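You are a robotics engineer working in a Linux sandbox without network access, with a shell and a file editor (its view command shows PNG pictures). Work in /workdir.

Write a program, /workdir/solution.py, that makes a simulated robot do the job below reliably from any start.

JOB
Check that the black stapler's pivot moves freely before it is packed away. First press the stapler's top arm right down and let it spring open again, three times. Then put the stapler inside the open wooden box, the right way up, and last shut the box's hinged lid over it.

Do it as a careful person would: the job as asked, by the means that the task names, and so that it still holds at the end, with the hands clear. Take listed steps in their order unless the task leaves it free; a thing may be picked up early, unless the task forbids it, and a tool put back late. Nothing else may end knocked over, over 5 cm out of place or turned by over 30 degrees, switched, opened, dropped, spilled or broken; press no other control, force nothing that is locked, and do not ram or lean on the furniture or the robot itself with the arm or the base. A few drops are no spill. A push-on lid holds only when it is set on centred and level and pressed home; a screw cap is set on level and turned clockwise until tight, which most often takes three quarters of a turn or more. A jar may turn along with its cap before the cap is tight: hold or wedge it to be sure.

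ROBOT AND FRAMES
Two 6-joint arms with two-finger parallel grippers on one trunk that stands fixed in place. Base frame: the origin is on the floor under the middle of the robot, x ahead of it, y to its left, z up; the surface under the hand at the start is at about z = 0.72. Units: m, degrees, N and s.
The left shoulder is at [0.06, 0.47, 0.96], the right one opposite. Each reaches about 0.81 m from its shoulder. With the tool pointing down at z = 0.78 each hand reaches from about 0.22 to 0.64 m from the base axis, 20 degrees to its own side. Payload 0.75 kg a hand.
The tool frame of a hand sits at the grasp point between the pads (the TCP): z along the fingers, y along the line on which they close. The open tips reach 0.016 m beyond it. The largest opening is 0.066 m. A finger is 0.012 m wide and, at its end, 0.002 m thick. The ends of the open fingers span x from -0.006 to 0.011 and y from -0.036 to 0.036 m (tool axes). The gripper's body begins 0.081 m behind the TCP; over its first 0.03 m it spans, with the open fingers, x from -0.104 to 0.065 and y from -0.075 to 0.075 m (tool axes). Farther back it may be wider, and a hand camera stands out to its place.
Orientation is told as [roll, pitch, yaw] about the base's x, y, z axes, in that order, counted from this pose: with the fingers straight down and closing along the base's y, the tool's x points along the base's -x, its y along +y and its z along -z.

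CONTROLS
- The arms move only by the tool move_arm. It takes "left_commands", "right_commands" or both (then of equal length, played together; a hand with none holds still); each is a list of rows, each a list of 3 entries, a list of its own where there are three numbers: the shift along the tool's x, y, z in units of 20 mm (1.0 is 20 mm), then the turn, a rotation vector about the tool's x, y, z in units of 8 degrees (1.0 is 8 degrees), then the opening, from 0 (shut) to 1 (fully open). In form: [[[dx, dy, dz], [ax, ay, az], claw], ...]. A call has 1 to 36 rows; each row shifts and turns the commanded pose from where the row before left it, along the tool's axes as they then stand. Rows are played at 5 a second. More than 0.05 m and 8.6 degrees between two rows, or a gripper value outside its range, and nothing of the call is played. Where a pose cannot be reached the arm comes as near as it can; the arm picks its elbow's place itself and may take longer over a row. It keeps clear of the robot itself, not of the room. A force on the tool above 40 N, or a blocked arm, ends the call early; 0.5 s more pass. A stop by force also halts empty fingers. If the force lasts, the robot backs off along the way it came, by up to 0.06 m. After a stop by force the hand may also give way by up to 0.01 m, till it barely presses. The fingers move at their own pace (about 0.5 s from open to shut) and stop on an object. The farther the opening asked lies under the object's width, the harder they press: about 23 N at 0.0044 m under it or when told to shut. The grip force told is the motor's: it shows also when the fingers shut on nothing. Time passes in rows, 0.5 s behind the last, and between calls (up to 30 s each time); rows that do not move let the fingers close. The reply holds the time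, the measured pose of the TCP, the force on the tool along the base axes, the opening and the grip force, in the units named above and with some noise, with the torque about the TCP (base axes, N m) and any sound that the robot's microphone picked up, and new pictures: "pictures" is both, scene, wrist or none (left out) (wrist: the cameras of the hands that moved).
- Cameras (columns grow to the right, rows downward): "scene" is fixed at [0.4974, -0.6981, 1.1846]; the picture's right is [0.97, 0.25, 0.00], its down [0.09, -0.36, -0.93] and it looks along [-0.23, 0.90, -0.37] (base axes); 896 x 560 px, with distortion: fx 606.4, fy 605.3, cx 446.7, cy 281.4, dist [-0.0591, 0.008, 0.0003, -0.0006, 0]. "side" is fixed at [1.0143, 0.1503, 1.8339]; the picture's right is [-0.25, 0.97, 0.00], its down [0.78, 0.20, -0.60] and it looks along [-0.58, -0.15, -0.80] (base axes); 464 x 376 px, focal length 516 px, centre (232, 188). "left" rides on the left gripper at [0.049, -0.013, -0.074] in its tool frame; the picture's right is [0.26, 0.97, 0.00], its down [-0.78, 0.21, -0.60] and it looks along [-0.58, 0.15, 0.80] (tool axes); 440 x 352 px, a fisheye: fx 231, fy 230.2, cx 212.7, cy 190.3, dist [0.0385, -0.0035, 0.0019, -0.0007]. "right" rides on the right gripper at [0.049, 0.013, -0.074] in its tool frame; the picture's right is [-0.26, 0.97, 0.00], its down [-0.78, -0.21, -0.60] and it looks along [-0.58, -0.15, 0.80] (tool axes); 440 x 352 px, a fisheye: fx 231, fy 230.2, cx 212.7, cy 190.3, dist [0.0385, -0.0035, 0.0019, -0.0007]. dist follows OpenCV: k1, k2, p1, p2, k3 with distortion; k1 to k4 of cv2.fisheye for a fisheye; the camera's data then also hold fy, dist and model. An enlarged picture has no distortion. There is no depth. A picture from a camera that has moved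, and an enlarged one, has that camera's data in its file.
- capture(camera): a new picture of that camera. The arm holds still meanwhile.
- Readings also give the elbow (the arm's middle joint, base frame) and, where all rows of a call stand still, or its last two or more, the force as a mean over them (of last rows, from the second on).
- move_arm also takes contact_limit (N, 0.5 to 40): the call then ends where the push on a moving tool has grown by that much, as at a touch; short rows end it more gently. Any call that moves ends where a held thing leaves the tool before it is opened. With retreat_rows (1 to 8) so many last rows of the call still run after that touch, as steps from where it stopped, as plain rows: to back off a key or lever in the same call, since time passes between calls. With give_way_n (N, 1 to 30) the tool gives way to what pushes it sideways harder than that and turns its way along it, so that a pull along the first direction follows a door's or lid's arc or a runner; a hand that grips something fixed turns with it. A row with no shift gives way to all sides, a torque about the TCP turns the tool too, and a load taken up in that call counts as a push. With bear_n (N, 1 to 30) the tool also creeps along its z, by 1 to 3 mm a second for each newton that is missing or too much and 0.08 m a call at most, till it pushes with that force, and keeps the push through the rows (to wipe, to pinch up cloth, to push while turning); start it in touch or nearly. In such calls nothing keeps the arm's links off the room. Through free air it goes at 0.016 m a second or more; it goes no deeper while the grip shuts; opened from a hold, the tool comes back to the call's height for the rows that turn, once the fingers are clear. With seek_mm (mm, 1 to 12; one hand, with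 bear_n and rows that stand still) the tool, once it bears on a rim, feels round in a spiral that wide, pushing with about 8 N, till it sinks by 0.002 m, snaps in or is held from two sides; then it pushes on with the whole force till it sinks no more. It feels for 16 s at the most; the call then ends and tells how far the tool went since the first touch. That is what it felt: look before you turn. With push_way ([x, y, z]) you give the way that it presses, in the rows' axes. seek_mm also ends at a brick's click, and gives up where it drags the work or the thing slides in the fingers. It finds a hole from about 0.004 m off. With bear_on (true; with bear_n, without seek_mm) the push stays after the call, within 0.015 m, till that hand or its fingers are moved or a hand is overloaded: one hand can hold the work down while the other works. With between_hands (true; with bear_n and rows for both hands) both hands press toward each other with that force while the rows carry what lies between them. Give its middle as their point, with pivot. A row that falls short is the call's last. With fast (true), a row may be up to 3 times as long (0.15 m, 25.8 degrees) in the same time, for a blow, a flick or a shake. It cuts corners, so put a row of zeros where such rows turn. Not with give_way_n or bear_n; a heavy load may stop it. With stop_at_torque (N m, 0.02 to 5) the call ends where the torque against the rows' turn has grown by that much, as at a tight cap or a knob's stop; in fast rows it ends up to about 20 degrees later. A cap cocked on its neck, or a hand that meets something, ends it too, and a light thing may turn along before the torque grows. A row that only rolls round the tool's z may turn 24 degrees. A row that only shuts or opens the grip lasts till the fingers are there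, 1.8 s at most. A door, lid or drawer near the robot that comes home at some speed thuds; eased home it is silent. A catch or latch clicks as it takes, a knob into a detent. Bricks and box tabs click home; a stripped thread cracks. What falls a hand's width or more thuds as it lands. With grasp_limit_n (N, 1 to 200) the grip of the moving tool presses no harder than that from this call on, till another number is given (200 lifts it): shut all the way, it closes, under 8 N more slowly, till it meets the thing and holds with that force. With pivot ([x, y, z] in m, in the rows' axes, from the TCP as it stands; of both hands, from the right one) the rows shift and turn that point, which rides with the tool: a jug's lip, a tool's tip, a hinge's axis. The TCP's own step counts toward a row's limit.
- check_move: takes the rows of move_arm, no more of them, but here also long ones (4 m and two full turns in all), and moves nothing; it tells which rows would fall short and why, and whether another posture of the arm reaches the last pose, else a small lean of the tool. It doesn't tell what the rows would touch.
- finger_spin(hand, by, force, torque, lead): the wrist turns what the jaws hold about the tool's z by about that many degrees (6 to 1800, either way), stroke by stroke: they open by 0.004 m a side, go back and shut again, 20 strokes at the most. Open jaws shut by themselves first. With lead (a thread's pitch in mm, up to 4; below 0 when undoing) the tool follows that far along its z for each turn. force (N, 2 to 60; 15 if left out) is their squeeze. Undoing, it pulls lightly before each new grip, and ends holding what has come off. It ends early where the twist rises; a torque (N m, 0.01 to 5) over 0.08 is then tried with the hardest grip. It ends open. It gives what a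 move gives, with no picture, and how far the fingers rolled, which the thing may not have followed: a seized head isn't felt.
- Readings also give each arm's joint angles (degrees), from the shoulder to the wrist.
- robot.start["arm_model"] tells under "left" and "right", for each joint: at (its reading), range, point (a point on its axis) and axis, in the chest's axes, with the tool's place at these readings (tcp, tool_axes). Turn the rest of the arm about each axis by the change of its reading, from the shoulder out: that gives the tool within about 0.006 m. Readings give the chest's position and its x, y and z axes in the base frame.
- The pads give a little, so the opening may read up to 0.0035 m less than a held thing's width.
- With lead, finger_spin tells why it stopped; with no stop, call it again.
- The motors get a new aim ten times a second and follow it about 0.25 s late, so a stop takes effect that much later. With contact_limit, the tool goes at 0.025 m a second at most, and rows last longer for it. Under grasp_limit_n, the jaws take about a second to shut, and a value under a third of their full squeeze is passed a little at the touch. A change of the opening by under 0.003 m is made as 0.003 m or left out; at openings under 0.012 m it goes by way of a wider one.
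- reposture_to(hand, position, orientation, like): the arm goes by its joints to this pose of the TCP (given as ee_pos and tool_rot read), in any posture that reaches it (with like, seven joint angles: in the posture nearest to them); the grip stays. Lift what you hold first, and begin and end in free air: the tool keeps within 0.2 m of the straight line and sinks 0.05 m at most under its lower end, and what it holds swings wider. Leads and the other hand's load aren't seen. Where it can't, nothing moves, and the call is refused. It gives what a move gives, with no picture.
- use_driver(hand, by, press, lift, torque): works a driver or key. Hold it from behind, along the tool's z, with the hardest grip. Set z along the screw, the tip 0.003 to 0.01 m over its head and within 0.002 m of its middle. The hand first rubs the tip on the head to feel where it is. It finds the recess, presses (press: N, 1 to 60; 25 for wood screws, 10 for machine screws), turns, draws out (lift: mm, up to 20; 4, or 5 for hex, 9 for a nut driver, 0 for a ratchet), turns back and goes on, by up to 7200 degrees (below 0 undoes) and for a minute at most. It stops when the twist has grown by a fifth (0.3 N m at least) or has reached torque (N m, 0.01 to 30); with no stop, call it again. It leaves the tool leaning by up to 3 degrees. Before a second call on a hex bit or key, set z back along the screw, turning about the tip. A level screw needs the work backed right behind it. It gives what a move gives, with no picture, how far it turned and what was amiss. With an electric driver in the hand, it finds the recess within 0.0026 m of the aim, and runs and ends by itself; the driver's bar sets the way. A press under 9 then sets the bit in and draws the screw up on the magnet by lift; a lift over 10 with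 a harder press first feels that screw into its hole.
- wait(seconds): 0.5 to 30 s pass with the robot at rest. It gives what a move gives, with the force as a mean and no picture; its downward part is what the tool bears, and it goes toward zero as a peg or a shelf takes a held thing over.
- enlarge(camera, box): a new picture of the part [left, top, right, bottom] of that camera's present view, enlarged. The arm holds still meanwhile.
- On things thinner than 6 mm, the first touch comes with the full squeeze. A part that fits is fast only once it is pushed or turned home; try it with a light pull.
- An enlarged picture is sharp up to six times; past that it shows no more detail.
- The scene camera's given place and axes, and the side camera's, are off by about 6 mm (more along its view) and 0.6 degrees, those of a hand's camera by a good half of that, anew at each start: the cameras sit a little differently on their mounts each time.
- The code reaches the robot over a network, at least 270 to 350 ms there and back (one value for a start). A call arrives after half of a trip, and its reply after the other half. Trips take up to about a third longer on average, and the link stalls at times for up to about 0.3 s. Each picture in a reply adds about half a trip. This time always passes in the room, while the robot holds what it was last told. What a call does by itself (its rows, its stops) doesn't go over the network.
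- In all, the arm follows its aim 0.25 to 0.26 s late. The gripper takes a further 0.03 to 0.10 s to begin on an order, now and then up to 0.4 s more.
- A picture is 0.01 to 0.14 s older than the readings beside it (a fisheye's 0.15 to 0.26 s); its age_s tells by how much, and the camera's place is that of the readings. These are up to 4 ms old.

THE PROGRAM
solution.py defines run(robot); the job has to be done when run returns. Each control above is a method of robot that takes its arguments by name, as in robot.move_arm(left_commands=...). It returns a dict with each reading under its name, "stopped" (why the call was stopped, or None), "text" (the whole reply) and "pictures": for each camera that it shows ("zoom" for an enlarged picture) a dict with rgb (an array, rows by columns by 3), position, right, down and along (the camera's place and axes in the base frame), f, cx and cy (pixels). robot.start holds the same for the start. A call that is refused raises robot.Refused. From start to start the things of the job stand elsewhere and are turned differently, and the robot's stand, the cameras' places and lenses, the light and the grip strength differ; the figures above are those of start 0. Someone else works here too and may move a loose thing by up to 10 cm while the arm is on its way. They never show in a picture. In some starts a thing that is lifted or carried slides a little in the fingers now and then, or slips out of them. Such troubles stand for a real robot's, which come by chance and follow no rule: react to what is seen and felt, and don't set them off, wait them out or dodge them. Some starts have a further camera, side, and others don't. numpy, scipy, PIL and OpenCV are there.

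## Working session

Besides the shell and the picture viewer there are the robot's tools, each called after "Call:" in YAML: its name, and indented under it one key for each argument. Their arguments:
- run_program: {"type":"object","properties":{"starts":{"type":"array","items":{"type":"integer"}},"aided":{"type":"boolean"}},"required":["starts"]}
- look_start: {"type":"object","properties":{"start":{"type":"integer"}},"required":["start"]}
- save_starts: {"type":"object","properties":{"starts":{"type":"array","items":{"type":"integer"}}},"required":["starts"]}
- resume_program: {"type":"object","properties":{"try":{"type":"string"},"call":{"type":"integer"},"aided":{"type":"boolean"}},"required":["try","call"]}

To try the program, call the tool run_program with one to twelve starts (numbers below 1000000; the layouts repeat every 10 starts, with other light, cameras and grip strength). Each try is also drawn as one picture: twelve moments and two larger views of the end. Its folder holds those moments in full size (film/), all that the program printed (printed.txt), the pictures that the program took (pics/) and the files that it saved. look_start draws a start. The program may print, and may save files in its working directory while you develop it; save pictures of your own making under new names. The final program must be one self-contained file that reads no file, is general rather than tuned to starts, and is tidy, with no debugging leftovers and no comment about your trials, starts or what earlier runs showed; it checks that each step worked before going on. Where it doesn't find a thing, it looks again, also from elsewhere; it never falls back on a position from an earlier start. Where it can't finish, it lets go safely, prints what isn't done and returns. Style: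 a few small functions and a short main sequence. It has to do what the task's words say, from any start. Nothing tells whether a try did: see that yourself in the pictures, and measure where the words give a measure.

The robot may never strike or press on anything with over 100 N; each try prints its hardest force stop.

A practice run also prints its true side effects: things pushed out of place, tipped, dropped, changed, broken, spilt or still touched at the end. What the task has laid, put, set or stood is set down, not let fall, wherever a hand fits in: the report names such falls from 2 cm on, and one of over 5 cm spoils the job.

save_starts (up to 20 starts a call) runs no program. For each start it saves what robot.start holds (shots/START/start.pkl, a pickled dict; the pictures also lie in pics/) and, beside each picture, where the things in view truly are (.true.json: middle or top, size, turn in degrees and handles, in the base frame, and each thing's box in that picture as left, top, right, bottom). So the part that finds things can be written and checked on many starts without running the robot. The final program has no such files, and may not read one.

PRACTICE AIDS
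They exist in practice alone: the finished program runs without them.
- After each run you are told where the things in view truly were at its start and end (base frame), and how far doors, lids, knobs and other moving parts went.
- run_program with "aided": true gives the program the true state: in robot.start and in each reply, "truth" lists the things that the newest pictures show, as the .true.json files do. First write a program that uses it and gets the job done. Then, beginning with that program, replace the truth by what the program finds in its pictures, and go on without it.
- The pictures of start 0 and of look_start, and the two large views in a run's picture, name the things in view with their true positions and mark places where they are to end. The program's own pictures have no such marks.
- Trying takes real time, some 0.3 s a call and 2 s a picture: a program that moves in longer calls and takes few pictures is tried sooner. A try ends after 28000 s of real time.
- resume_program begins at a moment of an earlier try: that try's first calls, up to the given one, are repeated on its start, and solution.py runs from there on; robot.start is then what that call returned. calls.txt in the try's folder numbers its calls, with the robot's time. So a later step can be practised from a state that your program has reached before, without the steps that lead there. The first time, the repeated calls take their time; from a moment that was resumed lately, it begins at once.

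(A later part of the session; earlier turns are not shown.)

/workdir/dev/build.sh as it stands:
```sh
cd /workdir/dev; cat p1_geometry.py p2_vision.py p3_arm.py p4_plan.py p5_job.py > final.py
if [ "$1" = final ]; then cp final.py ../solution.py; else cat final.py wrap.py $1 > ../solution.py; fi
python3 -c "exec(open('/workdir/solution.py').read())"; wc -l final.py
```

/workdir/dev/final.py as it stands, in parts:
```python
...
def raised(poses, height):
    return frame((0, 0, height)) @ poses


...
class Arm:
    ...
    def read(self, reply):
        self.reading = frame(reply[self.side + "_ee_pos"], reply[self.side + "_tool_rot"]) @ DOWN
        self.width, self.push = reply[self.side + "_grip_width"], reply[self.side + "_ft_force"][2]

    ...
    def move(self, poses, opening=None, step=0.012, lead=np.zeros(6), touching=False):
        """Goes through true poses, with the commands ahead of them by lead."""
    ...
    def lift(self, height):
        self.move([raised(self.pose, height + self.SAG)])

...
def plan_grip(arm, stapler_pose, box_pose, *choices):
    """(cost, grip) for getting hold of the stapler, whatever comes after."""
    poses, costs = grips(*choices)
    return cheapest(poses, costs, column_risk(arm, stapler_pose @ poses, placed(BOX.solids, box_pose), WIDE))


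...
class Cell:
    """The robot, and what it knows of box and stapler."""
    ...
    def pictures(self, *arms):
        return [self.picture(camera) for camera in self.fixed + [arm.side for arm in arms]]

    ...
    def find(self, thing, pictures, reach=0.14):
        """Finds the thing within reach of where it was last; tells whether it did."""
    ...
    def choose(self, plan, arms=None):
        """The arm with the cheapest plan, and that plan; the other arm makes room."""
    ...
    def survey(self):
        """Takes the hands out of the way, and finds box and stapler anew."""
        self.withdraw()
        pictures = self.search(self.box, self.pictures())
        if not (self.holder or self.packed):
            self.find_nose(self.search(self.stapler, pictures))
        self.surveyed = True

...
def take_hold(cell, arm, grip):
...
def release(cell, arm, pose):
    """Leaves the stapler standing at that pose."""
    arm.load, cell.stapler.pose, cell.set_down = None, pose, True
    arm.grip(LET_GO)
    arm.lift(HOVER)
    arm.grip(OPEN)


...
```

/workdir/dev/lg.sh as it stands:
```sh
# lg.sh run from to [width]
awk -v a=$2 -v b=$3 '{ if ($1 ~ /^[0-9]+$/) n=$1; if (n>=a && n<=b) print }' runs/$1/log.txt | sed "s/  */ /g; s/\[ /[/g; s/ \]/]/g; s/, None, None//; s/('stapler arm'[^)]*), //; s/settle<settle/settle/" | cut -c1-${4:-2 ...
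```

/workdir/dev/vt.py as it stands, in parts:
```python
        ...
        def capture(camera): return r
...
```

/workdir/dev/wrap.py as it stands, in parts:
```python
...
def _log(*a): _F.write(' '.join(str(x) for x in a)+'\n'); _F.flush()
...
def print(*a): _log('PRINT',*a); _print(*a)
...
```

Call:
run_program:
  starts: [48,49,51,52,53,54]
  aided: true

```text
start 48: the program ran to its end; ended at 224 s after 151 calls; force stops 0; side effects: none; picture: runs/021_start48/film.png
truly, at the start (base frame, m): stapler arm middle [0.298, 0.153, 0.761], turned to -0.0 degrees (shut 0.0, open 9.0); stapler middle [0.299, 0.153, 0.736], turned -174.0 degrees; block box top [0.478, 0.007, 0.726], turned -158.0 degrees; block box lid middle [0.563, 0.041, 0.858], turned to 104.0 degrees (shut 0.0, open 104.0); block box middle [0.478, 0.007, 0.754], turned -158.0 degrees; USB cable connector middle [0.523, -0.301, 0.723], turned -135.0 degrees; USB cable connector middle [0.598, -0.293, 0.723], turned 45.0 degrees; USB cable middle [0.601, -0.304, 0.722]; eraser middle [0.444, 0.404, 0.726], turned -135.0 degrees
truly, at the end (base frame, m): stapler arm middle [0.47, 0.003, 0.767], turned to -0.0 degrees (shut 0.0, open 9.0); stapler middle [0.47, 0.004, 0.742], turned -69.0 degrees; block box top [0.478, 0.007, 0.726], turned -158.0 degrees; block box lid middle [0.476, 0.006, 0.792], turned to -0.0 degrees (shut 0.0, open 104.0); eraser middle [0.444, 0.404, 0.726], turned -135.0 degrees; USB cable connector middle [0.523, -0.301, 0.723], turned -135.0 degrees; block box middle [0.478, 0.007, 0.754], turned -158.0 degrees
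truly, parts that move: stapler arm turns from 0 (shut) to 9 (open) degrees: -0 at the start, -0 to 9 on the way, -0 at the end; block box lid turns from 0 (shut) to 104 (open) degrees: 104 at the start, -0 to 104 on the way, -0 at the end

start 49: the program ran to its end; ended at 353 s after 182 calls; force stops 0; side effects: stapler tipped; stapler on the floor; stapler was dropped, not set down; picture: runs/021_start49/film.png
truly, at the start (base frame, m): stapler arm middle [0.328, 0.13, 0.761], turned to -0.0 degrees (shut 0.0, open 9.0); stapler middle [0.327, 0.13, 0.736], turned -2.0 degrees; block box top [0.467, -0.015, 0.726], turned -116.0 degrees; block box lid middle [0.508, 0.067, 0.858], turned to 104.0 degrees (shut 0.0, open 104.0); block box middle [0.467, -0.015, 0.754], turned -116.0 degrees; eraser middle [0.453, 0.312, 0.726], turned -135.0 degrees
truly, at the end (base frame, m): block box top [0.467, -0.015, 0.726], turned -116.0 degrees; block box lid middle [0.508, 0.067, 0.858], turned to 104.0 degrees (shut 0.0, open 104.0); USB cable connector middle [0.523, -0.301, 0.723], turned -135.0 degrees; USB cable connector middle [0.598, -0.293, 0.723], turned 45.0 degrees; block box middle [0.467, -0.015, 0.754], turned -116.0 degrees; USB cable middle [0.601, -0.304, 0.722]
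truly, parts that move: stapler arm turns from 0 (shut) to 9 (open) degrees: -0 at the start, -0 to 9 on the way, -0 at the end; block box lid turns from 0 (shut) to 104 (open) degrees: 104 at the start, 104 to 104 on the way, 104 at the end
pack_stapler: the stapler slipped out of the fingers
pack_stapler: the stapler is not to be found
Not done: put it in the box; shut the lid

start 51: the program ran to its end; ended at 218 s after 142 calls; force stops 0; side effects: none; picture: runs/021_start51/film.png
truly, at the start (base frame, m): stapler arm middle [0.288, 0.262, 0.761], turned to -0.0 degrees (shut 0.0, open 9.0); stapler middle [0.286, 0.261, 0.736], turned 29.0 degrees; block box top [0.489, 0.098, 0.726], turned 178.0 degrees; block box lid middle [0.581, 0.095, 0.858], turned to 104.0 degrees (shut 0.0, open 104.0); block box middle [0.489, 0.098, 0.754], turned 178.0 degrees; eraser middle [0.352, 0.426, 0.726], turned -135.0 degrees
truly, at the end (base frame, m): stapler arm middle [0.479, 0.096, 0.767], turned to -0.0 degrees (shut 0.0, open 9.0); stapler middle [0.479, 0.094, 0.742], turned 79.0 degrees; block box top [0.489, 0.098, 0.726], turned 178.0 degrees; block box lid middle [0.487, 0.098, 0.792], turned to -0.0 degrees (shut 0.0, open 104.0); eraser middle [0.352, 0.426, 0.726], turned -135.0 degrees; USB cable connector middle [0.452, -0.301, 0.723], turned -135.0 degrees; USB cable connector middle [0.528, -0.293, 0.723], turned 45.0 degrees; USB cable middle [0.53, -0.304, 0.722]
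truly, parts that move: stapler arm turns from 0 (shut) to 9 (open) degrees: -0 at the start, -0 to 9 on the way, -0 at the end; block box lid turns from 0 (shut) to 104 (open) degrees: 104 at the start, -0 to 104 on the way, -0 at the end

start 52: the program ran to its end; ended at 211 s after 149 calls; force stops 0; side effects: none; picture: runs/021_start52/film.png
truly, at the start (base frame, m): stapler arm middle [0.274, -0.085, 0.761], turned to -0.0 degrees (shut 0.0, open 9.0); stapler middle [0.275, -0.085, 0.736], turned -166.0 degrees; block box top [0.291, -0.251, 0.726], turned 178.0 degrees; block box lid middle [0.383, -0.254, 0.858], turned to 104.0 degrees (shut 0.0, open 104.0); block box middle [0.291, -0.251, 0.754], turned 178.0 degrees; USB cable connector middle [0.166, -0.58, 0.723], turned 0.0 degrees; USB cable middle [0.16, -0.59, 0.722]; eraser middle [0.55, -0.018, 0.726], turned -180.0 degrees; ream of paper middle [0.47, -0.68, 0.746], turned 170.0 degrees
truly, at the end (base frame, m): stapler arm middle [0.307, -0.237, 0.767], turned to -0.0 degrees (shut 0.0, open 9.0); stapler middle [0.307, -0.236, 0.742], turned -85.0 degrees; block box top [0.294, -0.25, 0.726], turned 177.0 degrees; block box lid middle [0.292, -0.25, 0.792], turned to -0.0 degrees (shut 0.0, open 104.0); block box middle [0.294, -0.25, 0.754], turned 177.0 degrees; USB cable connector middle [0.166, -0.58, 0.723], turned 0.0 degrees; USB cable middle [0.16, -0.59, 0.722]
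truly, parts that move: stapler arm turns from 0 (shut) to 9 (open) degrees: -0 at the start, -0 to 9 on the way, -0 at the end; block box lid turns from 0 (shut) to 104 (open) degrees: 104 at the start, -0 to 104 on the way, -0 at the end

start 53: the program ran to its end; ended at 218 s after 144 calls; force stops 0; side effects: none; picture: runs/021_start53/film.png
truly, at the start (base frame, m): stapler arm middle [0.29, 0.184, 0.761], turned to -0.0 degrees (shut 0.0, open 9.0); stapler middle [0.289, 0.183, 0.736], turned 32.0 degrees; block box top [0.601, 0.086, 0.726], turned -104.0 degrees; block box lid middle [0.623, 0.176, 0.858], turned to 104.0 degrees (shut 0.0, open 104.0); eraser middle [0.448, 0.378, 0.726], turned -135.0 degrees; block box middle [0.601, 0.086, 0.754], turned -104.0 degrees
truly, at the end (base frame, m): stapler arm middle [0.597, 0.089, 0.767], turned to -0.0 degrees (shut 0.0, open 9.0); stapler middle [0.599, 0.089, 0.742], turned -177.0 degrees; block box top [0.601, 0.086, 0.726], turned -104.0 degrees; block box lid middle [0.601, 0.084, 0.792], turned to -0.0 degrees (shut 0.0, open 104.0); eraser middle [0.448, 0.378, 0.726], turned -135.0 degrees; USB cable connector middle [0.452, -0.301, 0.723], turned -135.0 degrees
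truly, parts that move: stapler arm turns from 0 (shut) to 9 (open) degrees: -0 at the start, -0 to 9 on the way, -0 at the end; block box lid turns from 0 (shut) to 104 (open) degrees: 104 at the start, -0 to 104 on the way, -0 at the end

start 54: the program ran to its end; ended at 219 s after 144 calls; force stops 0; side effects: none; picture: runs/021_start54/film.png
truly, at the start (base frame, m): stapler arm middle [0.246, 0.247, 0.761], turned to -0.0 degrees (shut 0.0, open 9.0); stapler middle [0.247, 0.248, 0.736], turned -147.0 degrees; block box top [0.468, 0.04, 0.726], turned -109.0 degrees; block box lid middle [0.498, 0.127, 0.858], turned to 104.0 degrees (shut 0.0, open 104.0); block box middle [0.468, 0.04, 0.754], turned -109.0 degrees; eraser middle [0.447, 0.376, 0.726], turned -135.0 degrees; USB cable connector middle [0.452, -0.301, 0.723], turned -135.0 degrees; USB cable connector middle [0.528, -0.293, 0.723], turned 45.0 degrees; USB cable middle [0.53, -0.304, 0.722]
truly, at the end (base frame, m): stapler arm middle [0.472, 0.036, 0.767], turned to -0.0 degrees (shut 0.0, open 9.0); stapler middle [0.471, 0.036, 0.742], turned -3.0 degrees; block box top [0.468, 0.04, 0.726], turned -109.0 degrees; block box lid middle [0.468, 0.038, 0.792], turned to -0.0 degrees (shut 0.0, open 104.0); eraser middle [0.447, 0.376, 0.726], turned -135.0 degrees; USB cable connector middle [0.452, -0.301, 0.723], turned -135.0 degrees
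truly, parts that move: stapler arm turns from 0 (shut) to 9 (open) degrees: -0 at the start, -0 to 9 on the way, -0 at the end; block box lid turns from 0 (shut) to 104 (open) degrees: 104 at the start, -0 to 104 on the way, -0 at the end
```

```bash
cd /workdir; sh dev/lg.sh 021_start49 104 135 200; grep -n "" runs/021_start49/calls.txt | sed -n 112,126p
```

```text
104 t=152 l grip<_grip at [0.3303 0.1345 0.8086] lag [3.1 -1.5 4.8 -0.4 -0.9 0.] F [-0.5, 0.7, 4.0] w 0.0581 span 0.419 
105 t=153 l settle at [0.3294 0.1374 0.7943] lag [0.7 1.3 3.3 0.1 -0.4 -0.] F [-7.7, 10.5, 4.3] w 0.0581 span 0.42 
106 t=154 l settle at [0.332 0.1336 0.7828] lag [0.9 0.3 4.4 -0.3 -0.3 -0.2] F [-4.0, 4.7, 4.6] w 0.0581 span 0.421 
107 t=156 l settle at [0.3322 0.1354 0.7698] lag [1.3 1.1 4.1 0. 0. 0.2] F [-7.0, 9.1, 5.9] w 0.0581 span 0.421 
108 t=157 l settle at [0.3345 0.1319 0.7667] lag [4. -1.6 5.5 -0.4 -0.6 0.1] F [0.0, 0.1, 5.5] w 0.0581 span 0.421 
109 t=158 l settle at [0.3321 0.1331 0.7652] lag [4.3 -3.1 5.4 -0.6 -0.8 0.] F [-1.4, 3.1, 3.4] w 0.0581 span 0.42 
 settled [0.6 -1.6 0.2 -0.2 -0.2 -0.]
110 t=160 l grip<_grip at [0.3316 0.134 0.7646] lag [3.8 -2.2 4.8 -0.5 -0.7 -0.] F [3.4, -5.2, 5.9] w 0.034 span 0.419 
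 truth [('stapler', [0.328, 0.128, 0.736], -1.0, 1), ('block box', [0.467, -0.015, 0.754], -116.0, 0)]
113 SEE stapler [0.3328 0.135 0.72 0. 0. -1.9] [0.44 0.76 0.73] [10 63 80] ev 64 others [] [2.9 -3.6 -3.1 3.6 3. 0.1 -3.]
 truth [('stapler', [0.328, 0.128, 0.736], -1.0, 1), ('block box', [0.467, -0.015, 0.754], -116.0, 0)]
117 t=168 l drag_out<pack_stapler at [0.3304 0.1844 0.7662] lag [-1.6 1.1 -8.9 0.9 0.7 0.4] F [8.0, -12.9, -8.4] w 0.034 span 0.383 
 truth [('stapler', [0.327, 0.18, 0.737], -1.0, 1), ('block box', [0.467, -0.015, 0.754], -116.0, 0)]
SQUEEZE [(-0.0), (None, 1, [0.72, 0.755])]
119 t=170 l grip<_grip at [0.3307 0.1849 0.7665] lag [-1.3 1.6 -8.6 1. 0.7 0.1] F [4.1, -5.5, -9.2] w 0.0449 span 0.383 
120 t=173 l lift<release at [0.329 0.1883 0.8622] lag [-2. 3.5 -11.8 1. 0.6 -0.3] F [-0.5, 0.1, -9.0] w 0.0449 span 0.397 
121 t=174 l grip<_grip at [0.3294 0.1883 0.8643] lag [-1.6 3.5 -9.7 1.2 0.6 -0.2] F [0.1, 1.2, -8.5] w 0.066 span 0.399 
 truth [('stapler', [0.327, 0.181, 0.736], -1.0, 0), ('block box', [0.467, -0.015, 0.754], -116.0, 0)]
124 SEE stapler [0.3306 0.1843 0.72 -0. 0. -1.4] [0.63 0.81 0.77] [46 77 123] ev 111 others [] [2.2 -1.9 -2.8 3.8 3.3 0.1 -4.]
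126 t=188 l travel<hover at [0.3192 0.1826 0.8585] lag [3.3 -1.9 6.3 -0.5 -0.9 0.4] F [1.2, -1.8, 5.3] w 0.066 span 0.357 
 truth [('stapler', [0.327, 0.181, 0.736], -1.0, 0), ('block box', [0.467, -0.015, 0.754], -116.0, 0)]
129 SEE stapler [0.3289 0.1827 0.72 -0. 0. -1.5] [0.63 0.8 0.75] [46 79 85] ev 92 others [] [0.3 -0.6 -2.1 4.3 3.8 0.3 -4.9]
130 t=192 l settle at [0.3139 0.1819 0.8456] lag [3.1 -3.1 6.3 -0.5 -1. 0.3] F [0.0, -2.6, 6.5] w 0.066 span 0.353 
131 t=193 l settle at [0.3142 0.1822 0.8327] lag [3.3 -3.9 6.3 -0.5 -0.9 0.1] F [1.4, -2.2, 6.3] w 0.066 span 0.35 
132 t=194 l settle at [0.3138 0.1843 0.8197] lag [3.1 -2.6 6.2 -0.5 -0.8 -0.] F [1.1, -2.6, 5.9] w 0.066 span 0.346 
133 t=196 l settle at [0.3141 0.1838 0.8102] lag [3.1 -1.8 4.5 -0.2 -0.6 -0.] F [-0.8, -0.1, 5.8] w 0.066 span 0.346 
 settled [0.1 0.7 -1.6 0.2 0.2 -0.]
 truth [('stapler', [0.327, 0.181, 0.736], -1.0, 0), ('block box', [0.467, -0.015, 0.754], -116.0, 0)]
112:112 160.5 s capture
113:113 161.0 s capture
114:114 161.9 s capture
115:115 162.5 s capture
116:116 162.9 s capture
117:117 168.2 s move_arm
118:118 168.5 s capture
119:119 170.2 s move_arm
120:120 172.8 s move_arm
121:121 174.2 s move_arm
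122:122 174.6 s capture
123:123 175.2 s capture
124:124 175.8 s capture
125:125 186.3 s move_arm
126:126 188.4 s move_arm
```

View /workdir/runs/021_start49/film.png

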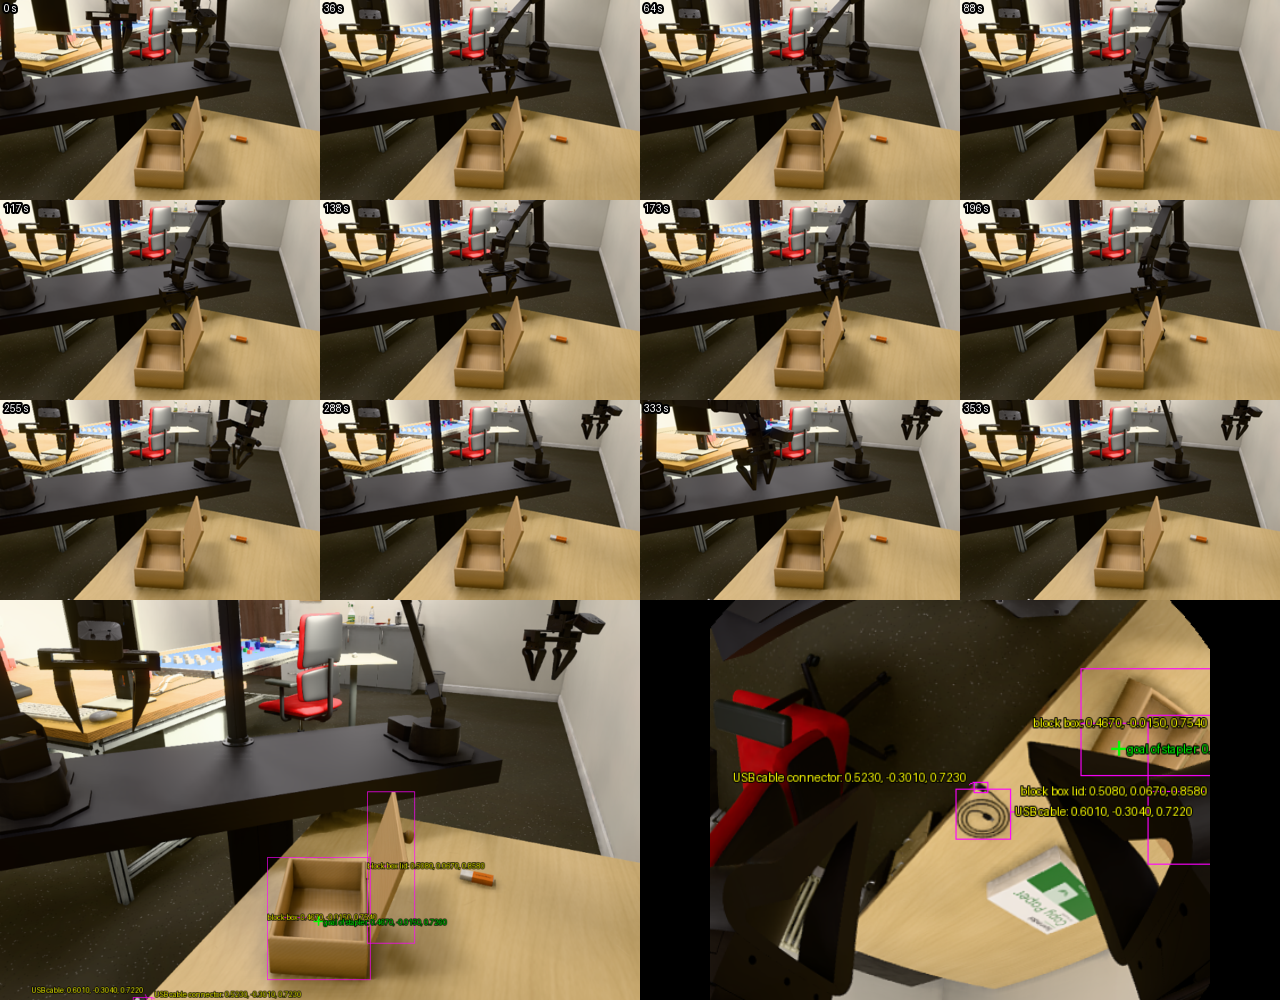

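```bash
cd /workdir; sh dev/lg.sh 021_start49 134 156 220; cat dev/see.py; grep -l "slipped" runs/*/log.txt
```

```text
136 SEE stapler [0.3317 0.1833 0.72 -0. 0. -1.5] [0.59 0.82 0.75] [39 70 95] ev 90 others [] [-0.7 0.3 -2.1 4.5 3.6 0.2 -3.9]
137 t=199 l grip<_grip at [0.3137 0.1838 0.8095] lag [3. -2. 3.9 -0.4 -0.5 -0.2] F [0.5, -1.9, 4.4] w 0.0578 span 0.346 
138 t=200 l settle at [0.3171 0.1836 0.7979] lag [3.5 -2.1 5.3 -0.3 -0.8 0.1] F [-1.8, 0.6, 5.1] w 0.0578 span 0.345 
139 t=202 l settle at [0.317 0.1827 0.7852] lag [3.9 -3.2 5.7 -0.6 -0.7 -0.1] F [1.0, -2.1, 5.4] w 0.0578 span 0.345 
140 t=203 l settle at [0.317 0.1832 0.7724] lag [4.3 -3.7 6.1 -0.8 -0.8 -0.3] F [0.3, -2.8, 5.4] w 0.0578 span 0.343 
141 t=204 l settle at [0.3172 0.1852 0.7664] lag [4.9 -2.3 5.8 -0.8 -0.8 0.2] F [0.7, -0.8, 5.9] w 0.0578 span 0.343 
 settled [0.5 1.5 -0.4 0.1 -0. 0.5]
142 t=206 l grip<_grip at [0.3172 0.1858 0.7658] lag [4.9 -1.6 5.2 -0.6 -0.9 0.2] F [-2.9, 6.3, 5.1] w 0.033 span 0.343 
 truth [('stapler', [0.327, 0.181, 0.736], -1.0, 1), ('block box', [0.467, -0.015, 0.754], -116.0, 0)]
145 SEE stapler [0.3322 0.183 0.72 -0. -0. -2.] [0.54 0.74 0.67] [30 62 55] ev 54 others [] [-0.3 0.2 -1.8 4.6 4.1 0.4 -2.8]
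146 t=210 l lift<pick_up at [0.3152 0.1909 0.8596] lag [-2.6 5. -13.4 1.8 1. -0.2] F [0.7, -0.1, -12.7] w 0.0184 span 0.356 
PRINT pack_stapler: the stapler slipped out of the fingers
147 t=219 l travel<park at [0.1994 0.6573 1.0592] lag [-0.6 -0.6 -0.7 -1. -0.7 -0.] F [-0.4, -0.9, 4.4] w 0.0184 span 0.383 
149 SEE box [0.4695 -0.0113 0.72 0. 0. -115.9] [0.69 0.8] [250 192] ev 193 others []
 !! heard: thud
151 t=236 l travel<view at [0.2573 0.1554 1.0056] lag [0.3 -0.2 5.7 -0.7 -0.6 0.] F [-0.1, -1.4, 5.2] w 0.066 span 0.438 
 truth [('stapler', [0.517, 0.668, 0.04], 178.0, 169), ('block box', [0.467, -0.015, 0.754], -116.0, 0)]
155 t=254 l travel<view at [0.371 0.3196 1.0053] lag [0.9 0.3 5.4 -0.5 -0.8 -0.1] F [1.3, 0.1, 6.5] w 0.066 span 0.427 
 truth [('stapler', [0.517, 0.668, 0.04], 178.0, 169), ('block box', [0.467, -0.015, 0.754], -116.0, 0)]
# usage: see.py run  n1,n2,...   (SEE lines, drawn with their fit)  or cN (raw capture number N)
exec(open('/workdir/dev/vt.py').read())
P,PL=pickle.load(open(glob.glob(f'runs/{sys.argv[1]}*')[0]+'/log.pkl','rb')); ims=[]
for w in sys.argv[2].split(','):
    if w[0]=='c':
        for n,r in P:
            if n==int(w[1:]): ims+=[(255*(x['rgb'][...,::-1]/255.)**.75).astype(np.uint8) for x in r['pictures'].values()]
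        continue
    for n,name,ang,pics,sol in PL:
        if n==int(w.rstrip('w')):
            for k,data,eye,axes,cov,T in pics:
                if w[-1]=='w' and data.get('model')!='fisheye': continue
                p=Picture(data,np.zeros((0,4))); p.eye,p.axes,p.covered=eye,axes,cov
                im=cv2.resize((255*(data['rgb'][...,::-1]/255.)**.75).astype(np.uint8),None,fx=2,fy=2,interpolation=cv2.INTER_CUBIC)
                cs=cv2.findContours(cv2.resize(cov,None,fx=2,fy=2),cv2.RETR_LIST,cv2.CHAIN_APPROX_NONE)[0]; cv2.drawContours(im,cs,-1,(255,128,0),1)
                ims.append(draw(p,Stapler() if ang is None else Box(ang),T,sol,2,data.get('model')!='fisheye',im))
mont(ims,'m.png',int(sys.argv[3]) if len(sys.argv)>3 else 4,int(sys.argv[4]) if len(sys.argv)>4 else 400)
runs/012_start2/log.txt
runs/016_start30/log.txt
runs/021_start49/log.txt
```

```bash
cd /workdir; export OMP_NUM_THREADS=1; ls runs/021_start49/film; python3 dev/see.py 021_start49 c145,c148,c149 3 560; grep -B3 -A3 "slipped" runs/012_start2/log.txt runs/016_start30/log.txt | cut -c1-230 | sed "s/  */ /g"
```

```text
00_0s.png
01_36s.png
02_64s.png
03_88s.png
04_117s.png
05_138s.png
06_173s.png
07_196s.png
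08_255s.png
09_288s.png
10_333s.png
11_353s.png
runs/012_start2/log.txt- settled [-1.2 1.4 -1.2 -0.6 1.3 0.1]
runs/012_start2/log.txt-108 t=181 r grip<pick_up at [ 0.2867 -0.082 0.7661] lag [ 3.1 -3. -0.6 -0.9 -0.4 -0.1] F [-11.4, -11.8, 3.3] w 0.0351 span 0.482 
runs/012_start2/log.txt-109 t=184 r lift<pick_up at [ 0.2828 -0.0866 0.8545] lag [ -2.8 -5.6 -18.8 -2.4 1.2 0.1] F [-7.6, -6.7, -1.6] w 0.0 span 0.497 stopped in row 9 (right hand): the held thing left the tool; the command
runs/012_start2/log.txt:PRINT pack_stapler: the stapler slipped out of the fingers
runs/012_start2/log.txt-110 t=188 r travel<park at [ 0.2998 -0.278 1.0613] lag [0.5 2.5 1.2 0.4 0.9 0.1] F [12.4, 8.5, 7.8] w 0.0 span 0.425 
runs/012_start2/log.txt-112 SEE box [ 0.2856 -0.2553 0.72 -0. 0. 178. ] [0.68 0.66] [227 202] ev 158 others []
runs/012_start2/log.txt-112 SEE stapler [ 0.2867 -0.0972 0.72 -0. 0. -164.9 ] [0.71 0.69] [142 88] ev 92 others [(91, 1), (50, 152)]
--
runs/016_start30/log.txt- truth [('stapler arm', [0.293, 0.119, 0.761], None, None), ('stapler', [0.292, 0.118, 0.736], 59.0, 2), ('block box', [0.52, -0.011, 0.754], -67.0, 0)]
runs/016_start30/log.txt- 90 SEE stapler [ 0.2883 0.1211 0.72 0. -0. 59.6 ] [0.53 0.62] [51 54] ev 29 others [(8, 10)] [ 1.7 0.7 -2.6 -0.8 -0. 0.3 -1. ]
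runs/016_start30/log.txt- 91 t=386 r lift<pick_up at [0.2888 0.1182 0.8334] lag [ -0.9 -5.4 -37.9 -2.7 0.8 -0.3] F [-6.0, -17.1, -1.4] w 0.0 span 0.561 stopped in row 9 (right hand): the held thing left the tool; the commande
runs/016_start30/log.txt:PRINT pack_stapler: the stapler slipped out of the fingers
runs/016_start30/log.txt- truth [('stapler arm', [0.278, 0.101, 0.761], None, None), ('stapler', [0.277, 0.099, 0.736], 57.0, 0), ('block box', [0.52, -0.011, 0.754], -67.0, 0)]
runs/016_start30/log.txt-SQUEEZE [(-0.0, None, None), (None, 0, [0.72, 0.752])]
runs/016_start30/log.txt- 93 t=388 r grip<_grip at [0.2887 0.119 0.8335] lag [-0.1 0.8 0.1 0.2 -0. -0.1] F [-3.6, -7.2, -0.6] w 0.0452 span 0.561 
```

View /workdir/m.png

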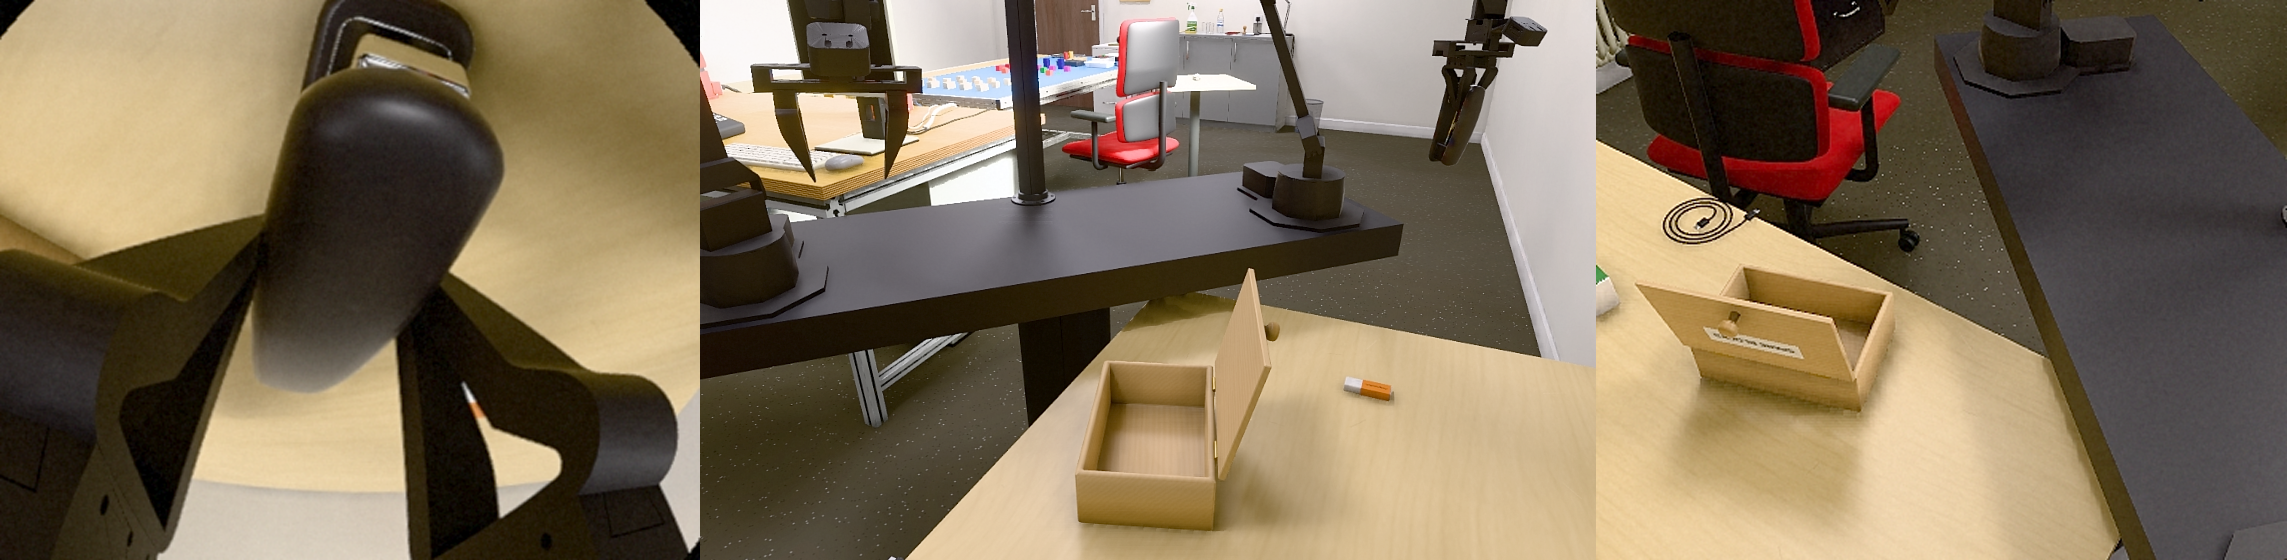

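```bash
cd /workdir; export OMP_NUM_THREADS=1; python3 - <<'E'
import pickle,cv2,numpy as np
P,PL=pickle.load(open('runs/021_start49/log.pkl','rb'))
for n,r in P:
    if n==148:
        im=r['pictures']['scene']['rgb'][...,::-1]; print(im.shape)
        c=im[0:200,690:850]; c=(255*(c/255.)**.55).astype(np.uint8)
        cv2.imwrite('m.png',cv2.resize(c,None,fx=4,fy=4,interpolation=cv2.INTER_CUBIC))
        t=r.get('truth'); t=t.get('things',t) if isinstance(t,dict) else t
        for x in t:
            if 'stapler' in x['name']: print(x)
E
sed -n 142,152p runs/021_start49/calls.txt
```

```text
(560, 896, 3)
{'name': 'stapler arm', 'centre': [0.214, 0.659, 1.017], 'handles': [[0.231, 0.66, 1.058]], 'moves': 'turns', 'axis': [0.01, -1.0, 0.02], 'pivot': [0.193, 0.658, 0.961], 'now': -0.0, 'shut_open': [0.0, 9.0]}
{'name': 'stapler', 'centre': [0.189, 0.659, 1.021], 'size': [0.15, 0.038, 0.032], 'yaw': -164.0, 'tilt': 94, 'foot_top_z': [0.944, 1.097]}
142 205.5 s move_arm
143 205.8 s capture
144 206.5 s capture
145 207.0 s capture
146 210.5 s move_arm
147 218.7 s move_arm
148 219.0 s capture
149 219.6 s capture
150 234.5 s move_arm
151 235.5 s move_arm
152 235.9 s capture
```

View /workdir/m.png

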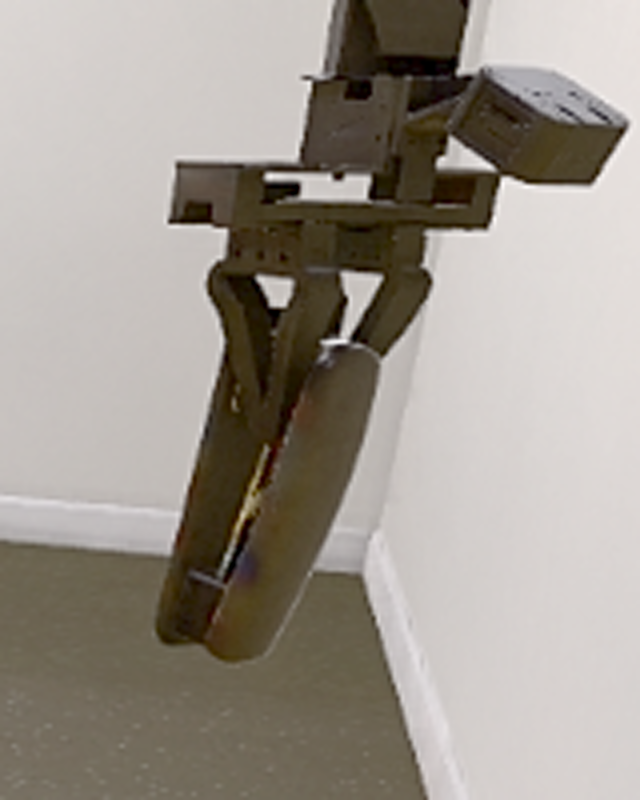

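```bash
cd /workdir; cat > dev/x_com.py <<'E'

def _truth(robot,cam):
    r=robot.capture(camera=cam); t=r.get('truth'); t=t.get('things',t) if isinstance(t,dict) else t
    return {x['name']:x for x in t if 'stapler' in x['name']}
def _limit(arm,n):
    arm.read(arm.robot.move_arm(**{arm.side+'_commands':[[[0,0,0],[0,0,0],0]]*4},grasp_limit_n=n,pictures='none'))
def _run(robot):
    cell=Cell(robot); cell.survey()
    for along in (0.0,0.008,-0.008):
        arm,grip=cell.choose(lambda arm:plan_grip(arm,cell.stapler.pose,cell.box.pose,[along]))
        take_hold(cell,arm,grip); spot=cell.stapler.pose
        arm.load=np.linalg.inv(arm.pose)@spot
        arm.lift(.02)
        for n in (200,8,5,4,3,2.5,2,1.5):
            try: _limit(arm,n)
            except Exception as e: _log('limit',e)
            t=_truth(robot,arm.side); s=t['stapler']; a=t.get('stapler arm',{})
            print('along',along,'N',n,'w',arm.width,'tilt',s['tilt'],s['foot_top_z'],'pivot z',a.get('pivot',[0,0,0])[2],'centre z',s['centre'][2])
            if s['foot_top_z'][0]<.723: break
        _limit(arm,200)
        arm.load=None; arm.move([raised(arm.pose,-.025)],touching=True); release(cell,arm,spot); cell.find(cell.stapler,cell.pictures(arm))
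E
sh dev/build.sh x_com.py
```

```text
1158 final.py
```

Call:
run_program:
  starts: [1]
  aided: true

```text
start 1: the program ran to its end; ended at 169 s after 139 calls; force stops 0; side effects: none; picture: runs/022_start1/film.png
truly, at the start (base frame, m): stapler arm middle [0.288, 0.262, 0.761], turned to -0.0 degrees (shut 0.0, open 9.0); stapler middle [0.286, 0.261, 0.736], turned 29.0 degrees; block box top [0.489, 0.098, 0.726], turned 178.0 degrees; block box lid middle [0.581, 0.095, 0.858], turned to 104.0 degrees (shut 0.0, open 104.0); block box middle [0.489, 0.098, 0.754], turned 178.0 degrees; USB cable connector middle [0.452, -0.301, 0.723], turned -135.0 degrees; USB cable connector middle [0.528, -0.293, 0.723], turned 45.0 degrees; USB cable middle [0.53, -0.304, 0.722]; eraser middle [0.352, 0.426, 0.726], turned -135.0 degrees
truly, at the end (base frame, m): stapler arm middle [0.274, 0.257, 0.761], turned to -0.0 degrees (shut 0.0, open 9.0); stapler middle [0.272, 0.256, 0.736], turned 30.0 degrees; block box top [0.489, 0.098, 0.726], turned 178.0 degrees; block box lid middle [0.581, 0.095, 0.858], turned to 104.0 degrees (shut 0.0, open 104.0); eraser middle [0.352, 0.426, 0.726], turned -135.0 degrees; block box middle [0.489, 0.098, 0.754], turned 178.0 degrees; USB cable connector middle [0.452, -0.301, 0.723], turned -135.0 degrees
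truly, parts that move: stapler arm turns from 0 (shut) to 9 (open) degrees: -0 at the start, -0 to 0.9 on the way, -0 at the end; block box lid turns from 0 (shut) to 104 (open) degrees: 104 at the start, 104 to 104 on the way, 104 at the end
along 0.0 N 200 w 0.0322 tilt 2 [0.753, 0.787] pivot z 0.778 centre z 0.77
along 0.0 N 8 w 0.0325 tilt 2 [0.754, 0.788] pivot z 0.779 centre z 0.771
along 0.0 N 5 w 0.0325 tilt 5 [0.749, 0.794] pivot z 0.775 centre z 0.771
along 0.0 N 4 w 0.0325 tilt 5 [0.749, 0.794] pivot z 0.775 centre z 0.771
along 0.0 N 3 w 0.0325 tilt 5 [0.749, 0.794] pivot z 0.775 centre z 0.772
along 0.0 N 2.5 w 0.0325 tilt 5 [0.75, 0.794] pivot z 0.776 centre z 0.772
along 0.0 N 2 w 0.0325 tilt 5 [0.75, 0.795] pivot z 0.776 centre z 0.772
along 0.0 N 1.5 w 0.0325 tilt 5 [0.75, 0.795] pivot z 0.776 centre z 0.773
along 0.008 N 200 w 0.0322 tilt 4 [0.751, 0.786] pivot z 0.777 centre z 0.768
along 0.008 N 8 w 0.0325 tilt 4 [0.751, 0.787] pivot z 0.777 centre z 0.769
along 0.008 N 5 w 0.0328 tilt 4 [0.752, 0.787] pivot z 0.778 centre z 0.769
along 0.008 N 4 w 0.0328 tilt 4 [0.752, 0.787] pivot z 0.778 centre z 0.77
along 0.008 N 3 w 0.0328 tilt 4 [0.752, 0.788] pivot z 0.778 centre z 0.77
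along 0.008 N 2.5 w 0.0328 tilt 4 [0.751, 0.789] pivot z 0.776 centre z 0.77
along 0.008 N 2 w 0.0328 tilt 4 [0.75, 0.79] pivot z 0.776 centre z 0.77
along 0.008 N 1.5 w 0.0328 tilt 4 [0.751, 0.791] pivot z 0.776 centre z 0.771
along -0.008 N 200 w 0.0325 tilt 4 [0.752, 0.789] pivot z 0.779 centre z 0.77
along -0.008 N 8 w 0.0328 tilt 4 [0.752, 0.789] pivot z 0.78 centre z 0.771
along -0.008 N 5 w 0.0328 tilt 4 [0.753, 0.789] pivot z 0.78 centre z 0.771
along -0.008 N 4 w 0.0328 tilt 4 [0.754, 0.789] pivot z 0.78 centre z 0.771
along -0.008 N 3 w 0.0328 tilt 4 [0.754, 0.789] pivot z 0.78 centre z 0.772
along -0.008 N 2.5 w 0.033 tilt 28 [0.723, 0.823] pivot z 0.753 centre z 0.773
along -0.008 N 2 w 0.033 tilt 28 [0.724, 0.824] pivot z 0.753 centre z 0.774
along -0.008 N 1.5 w 0.033 tilt 28 [0.724, 0.824] pivot z 0.753 centre z 0.774
```

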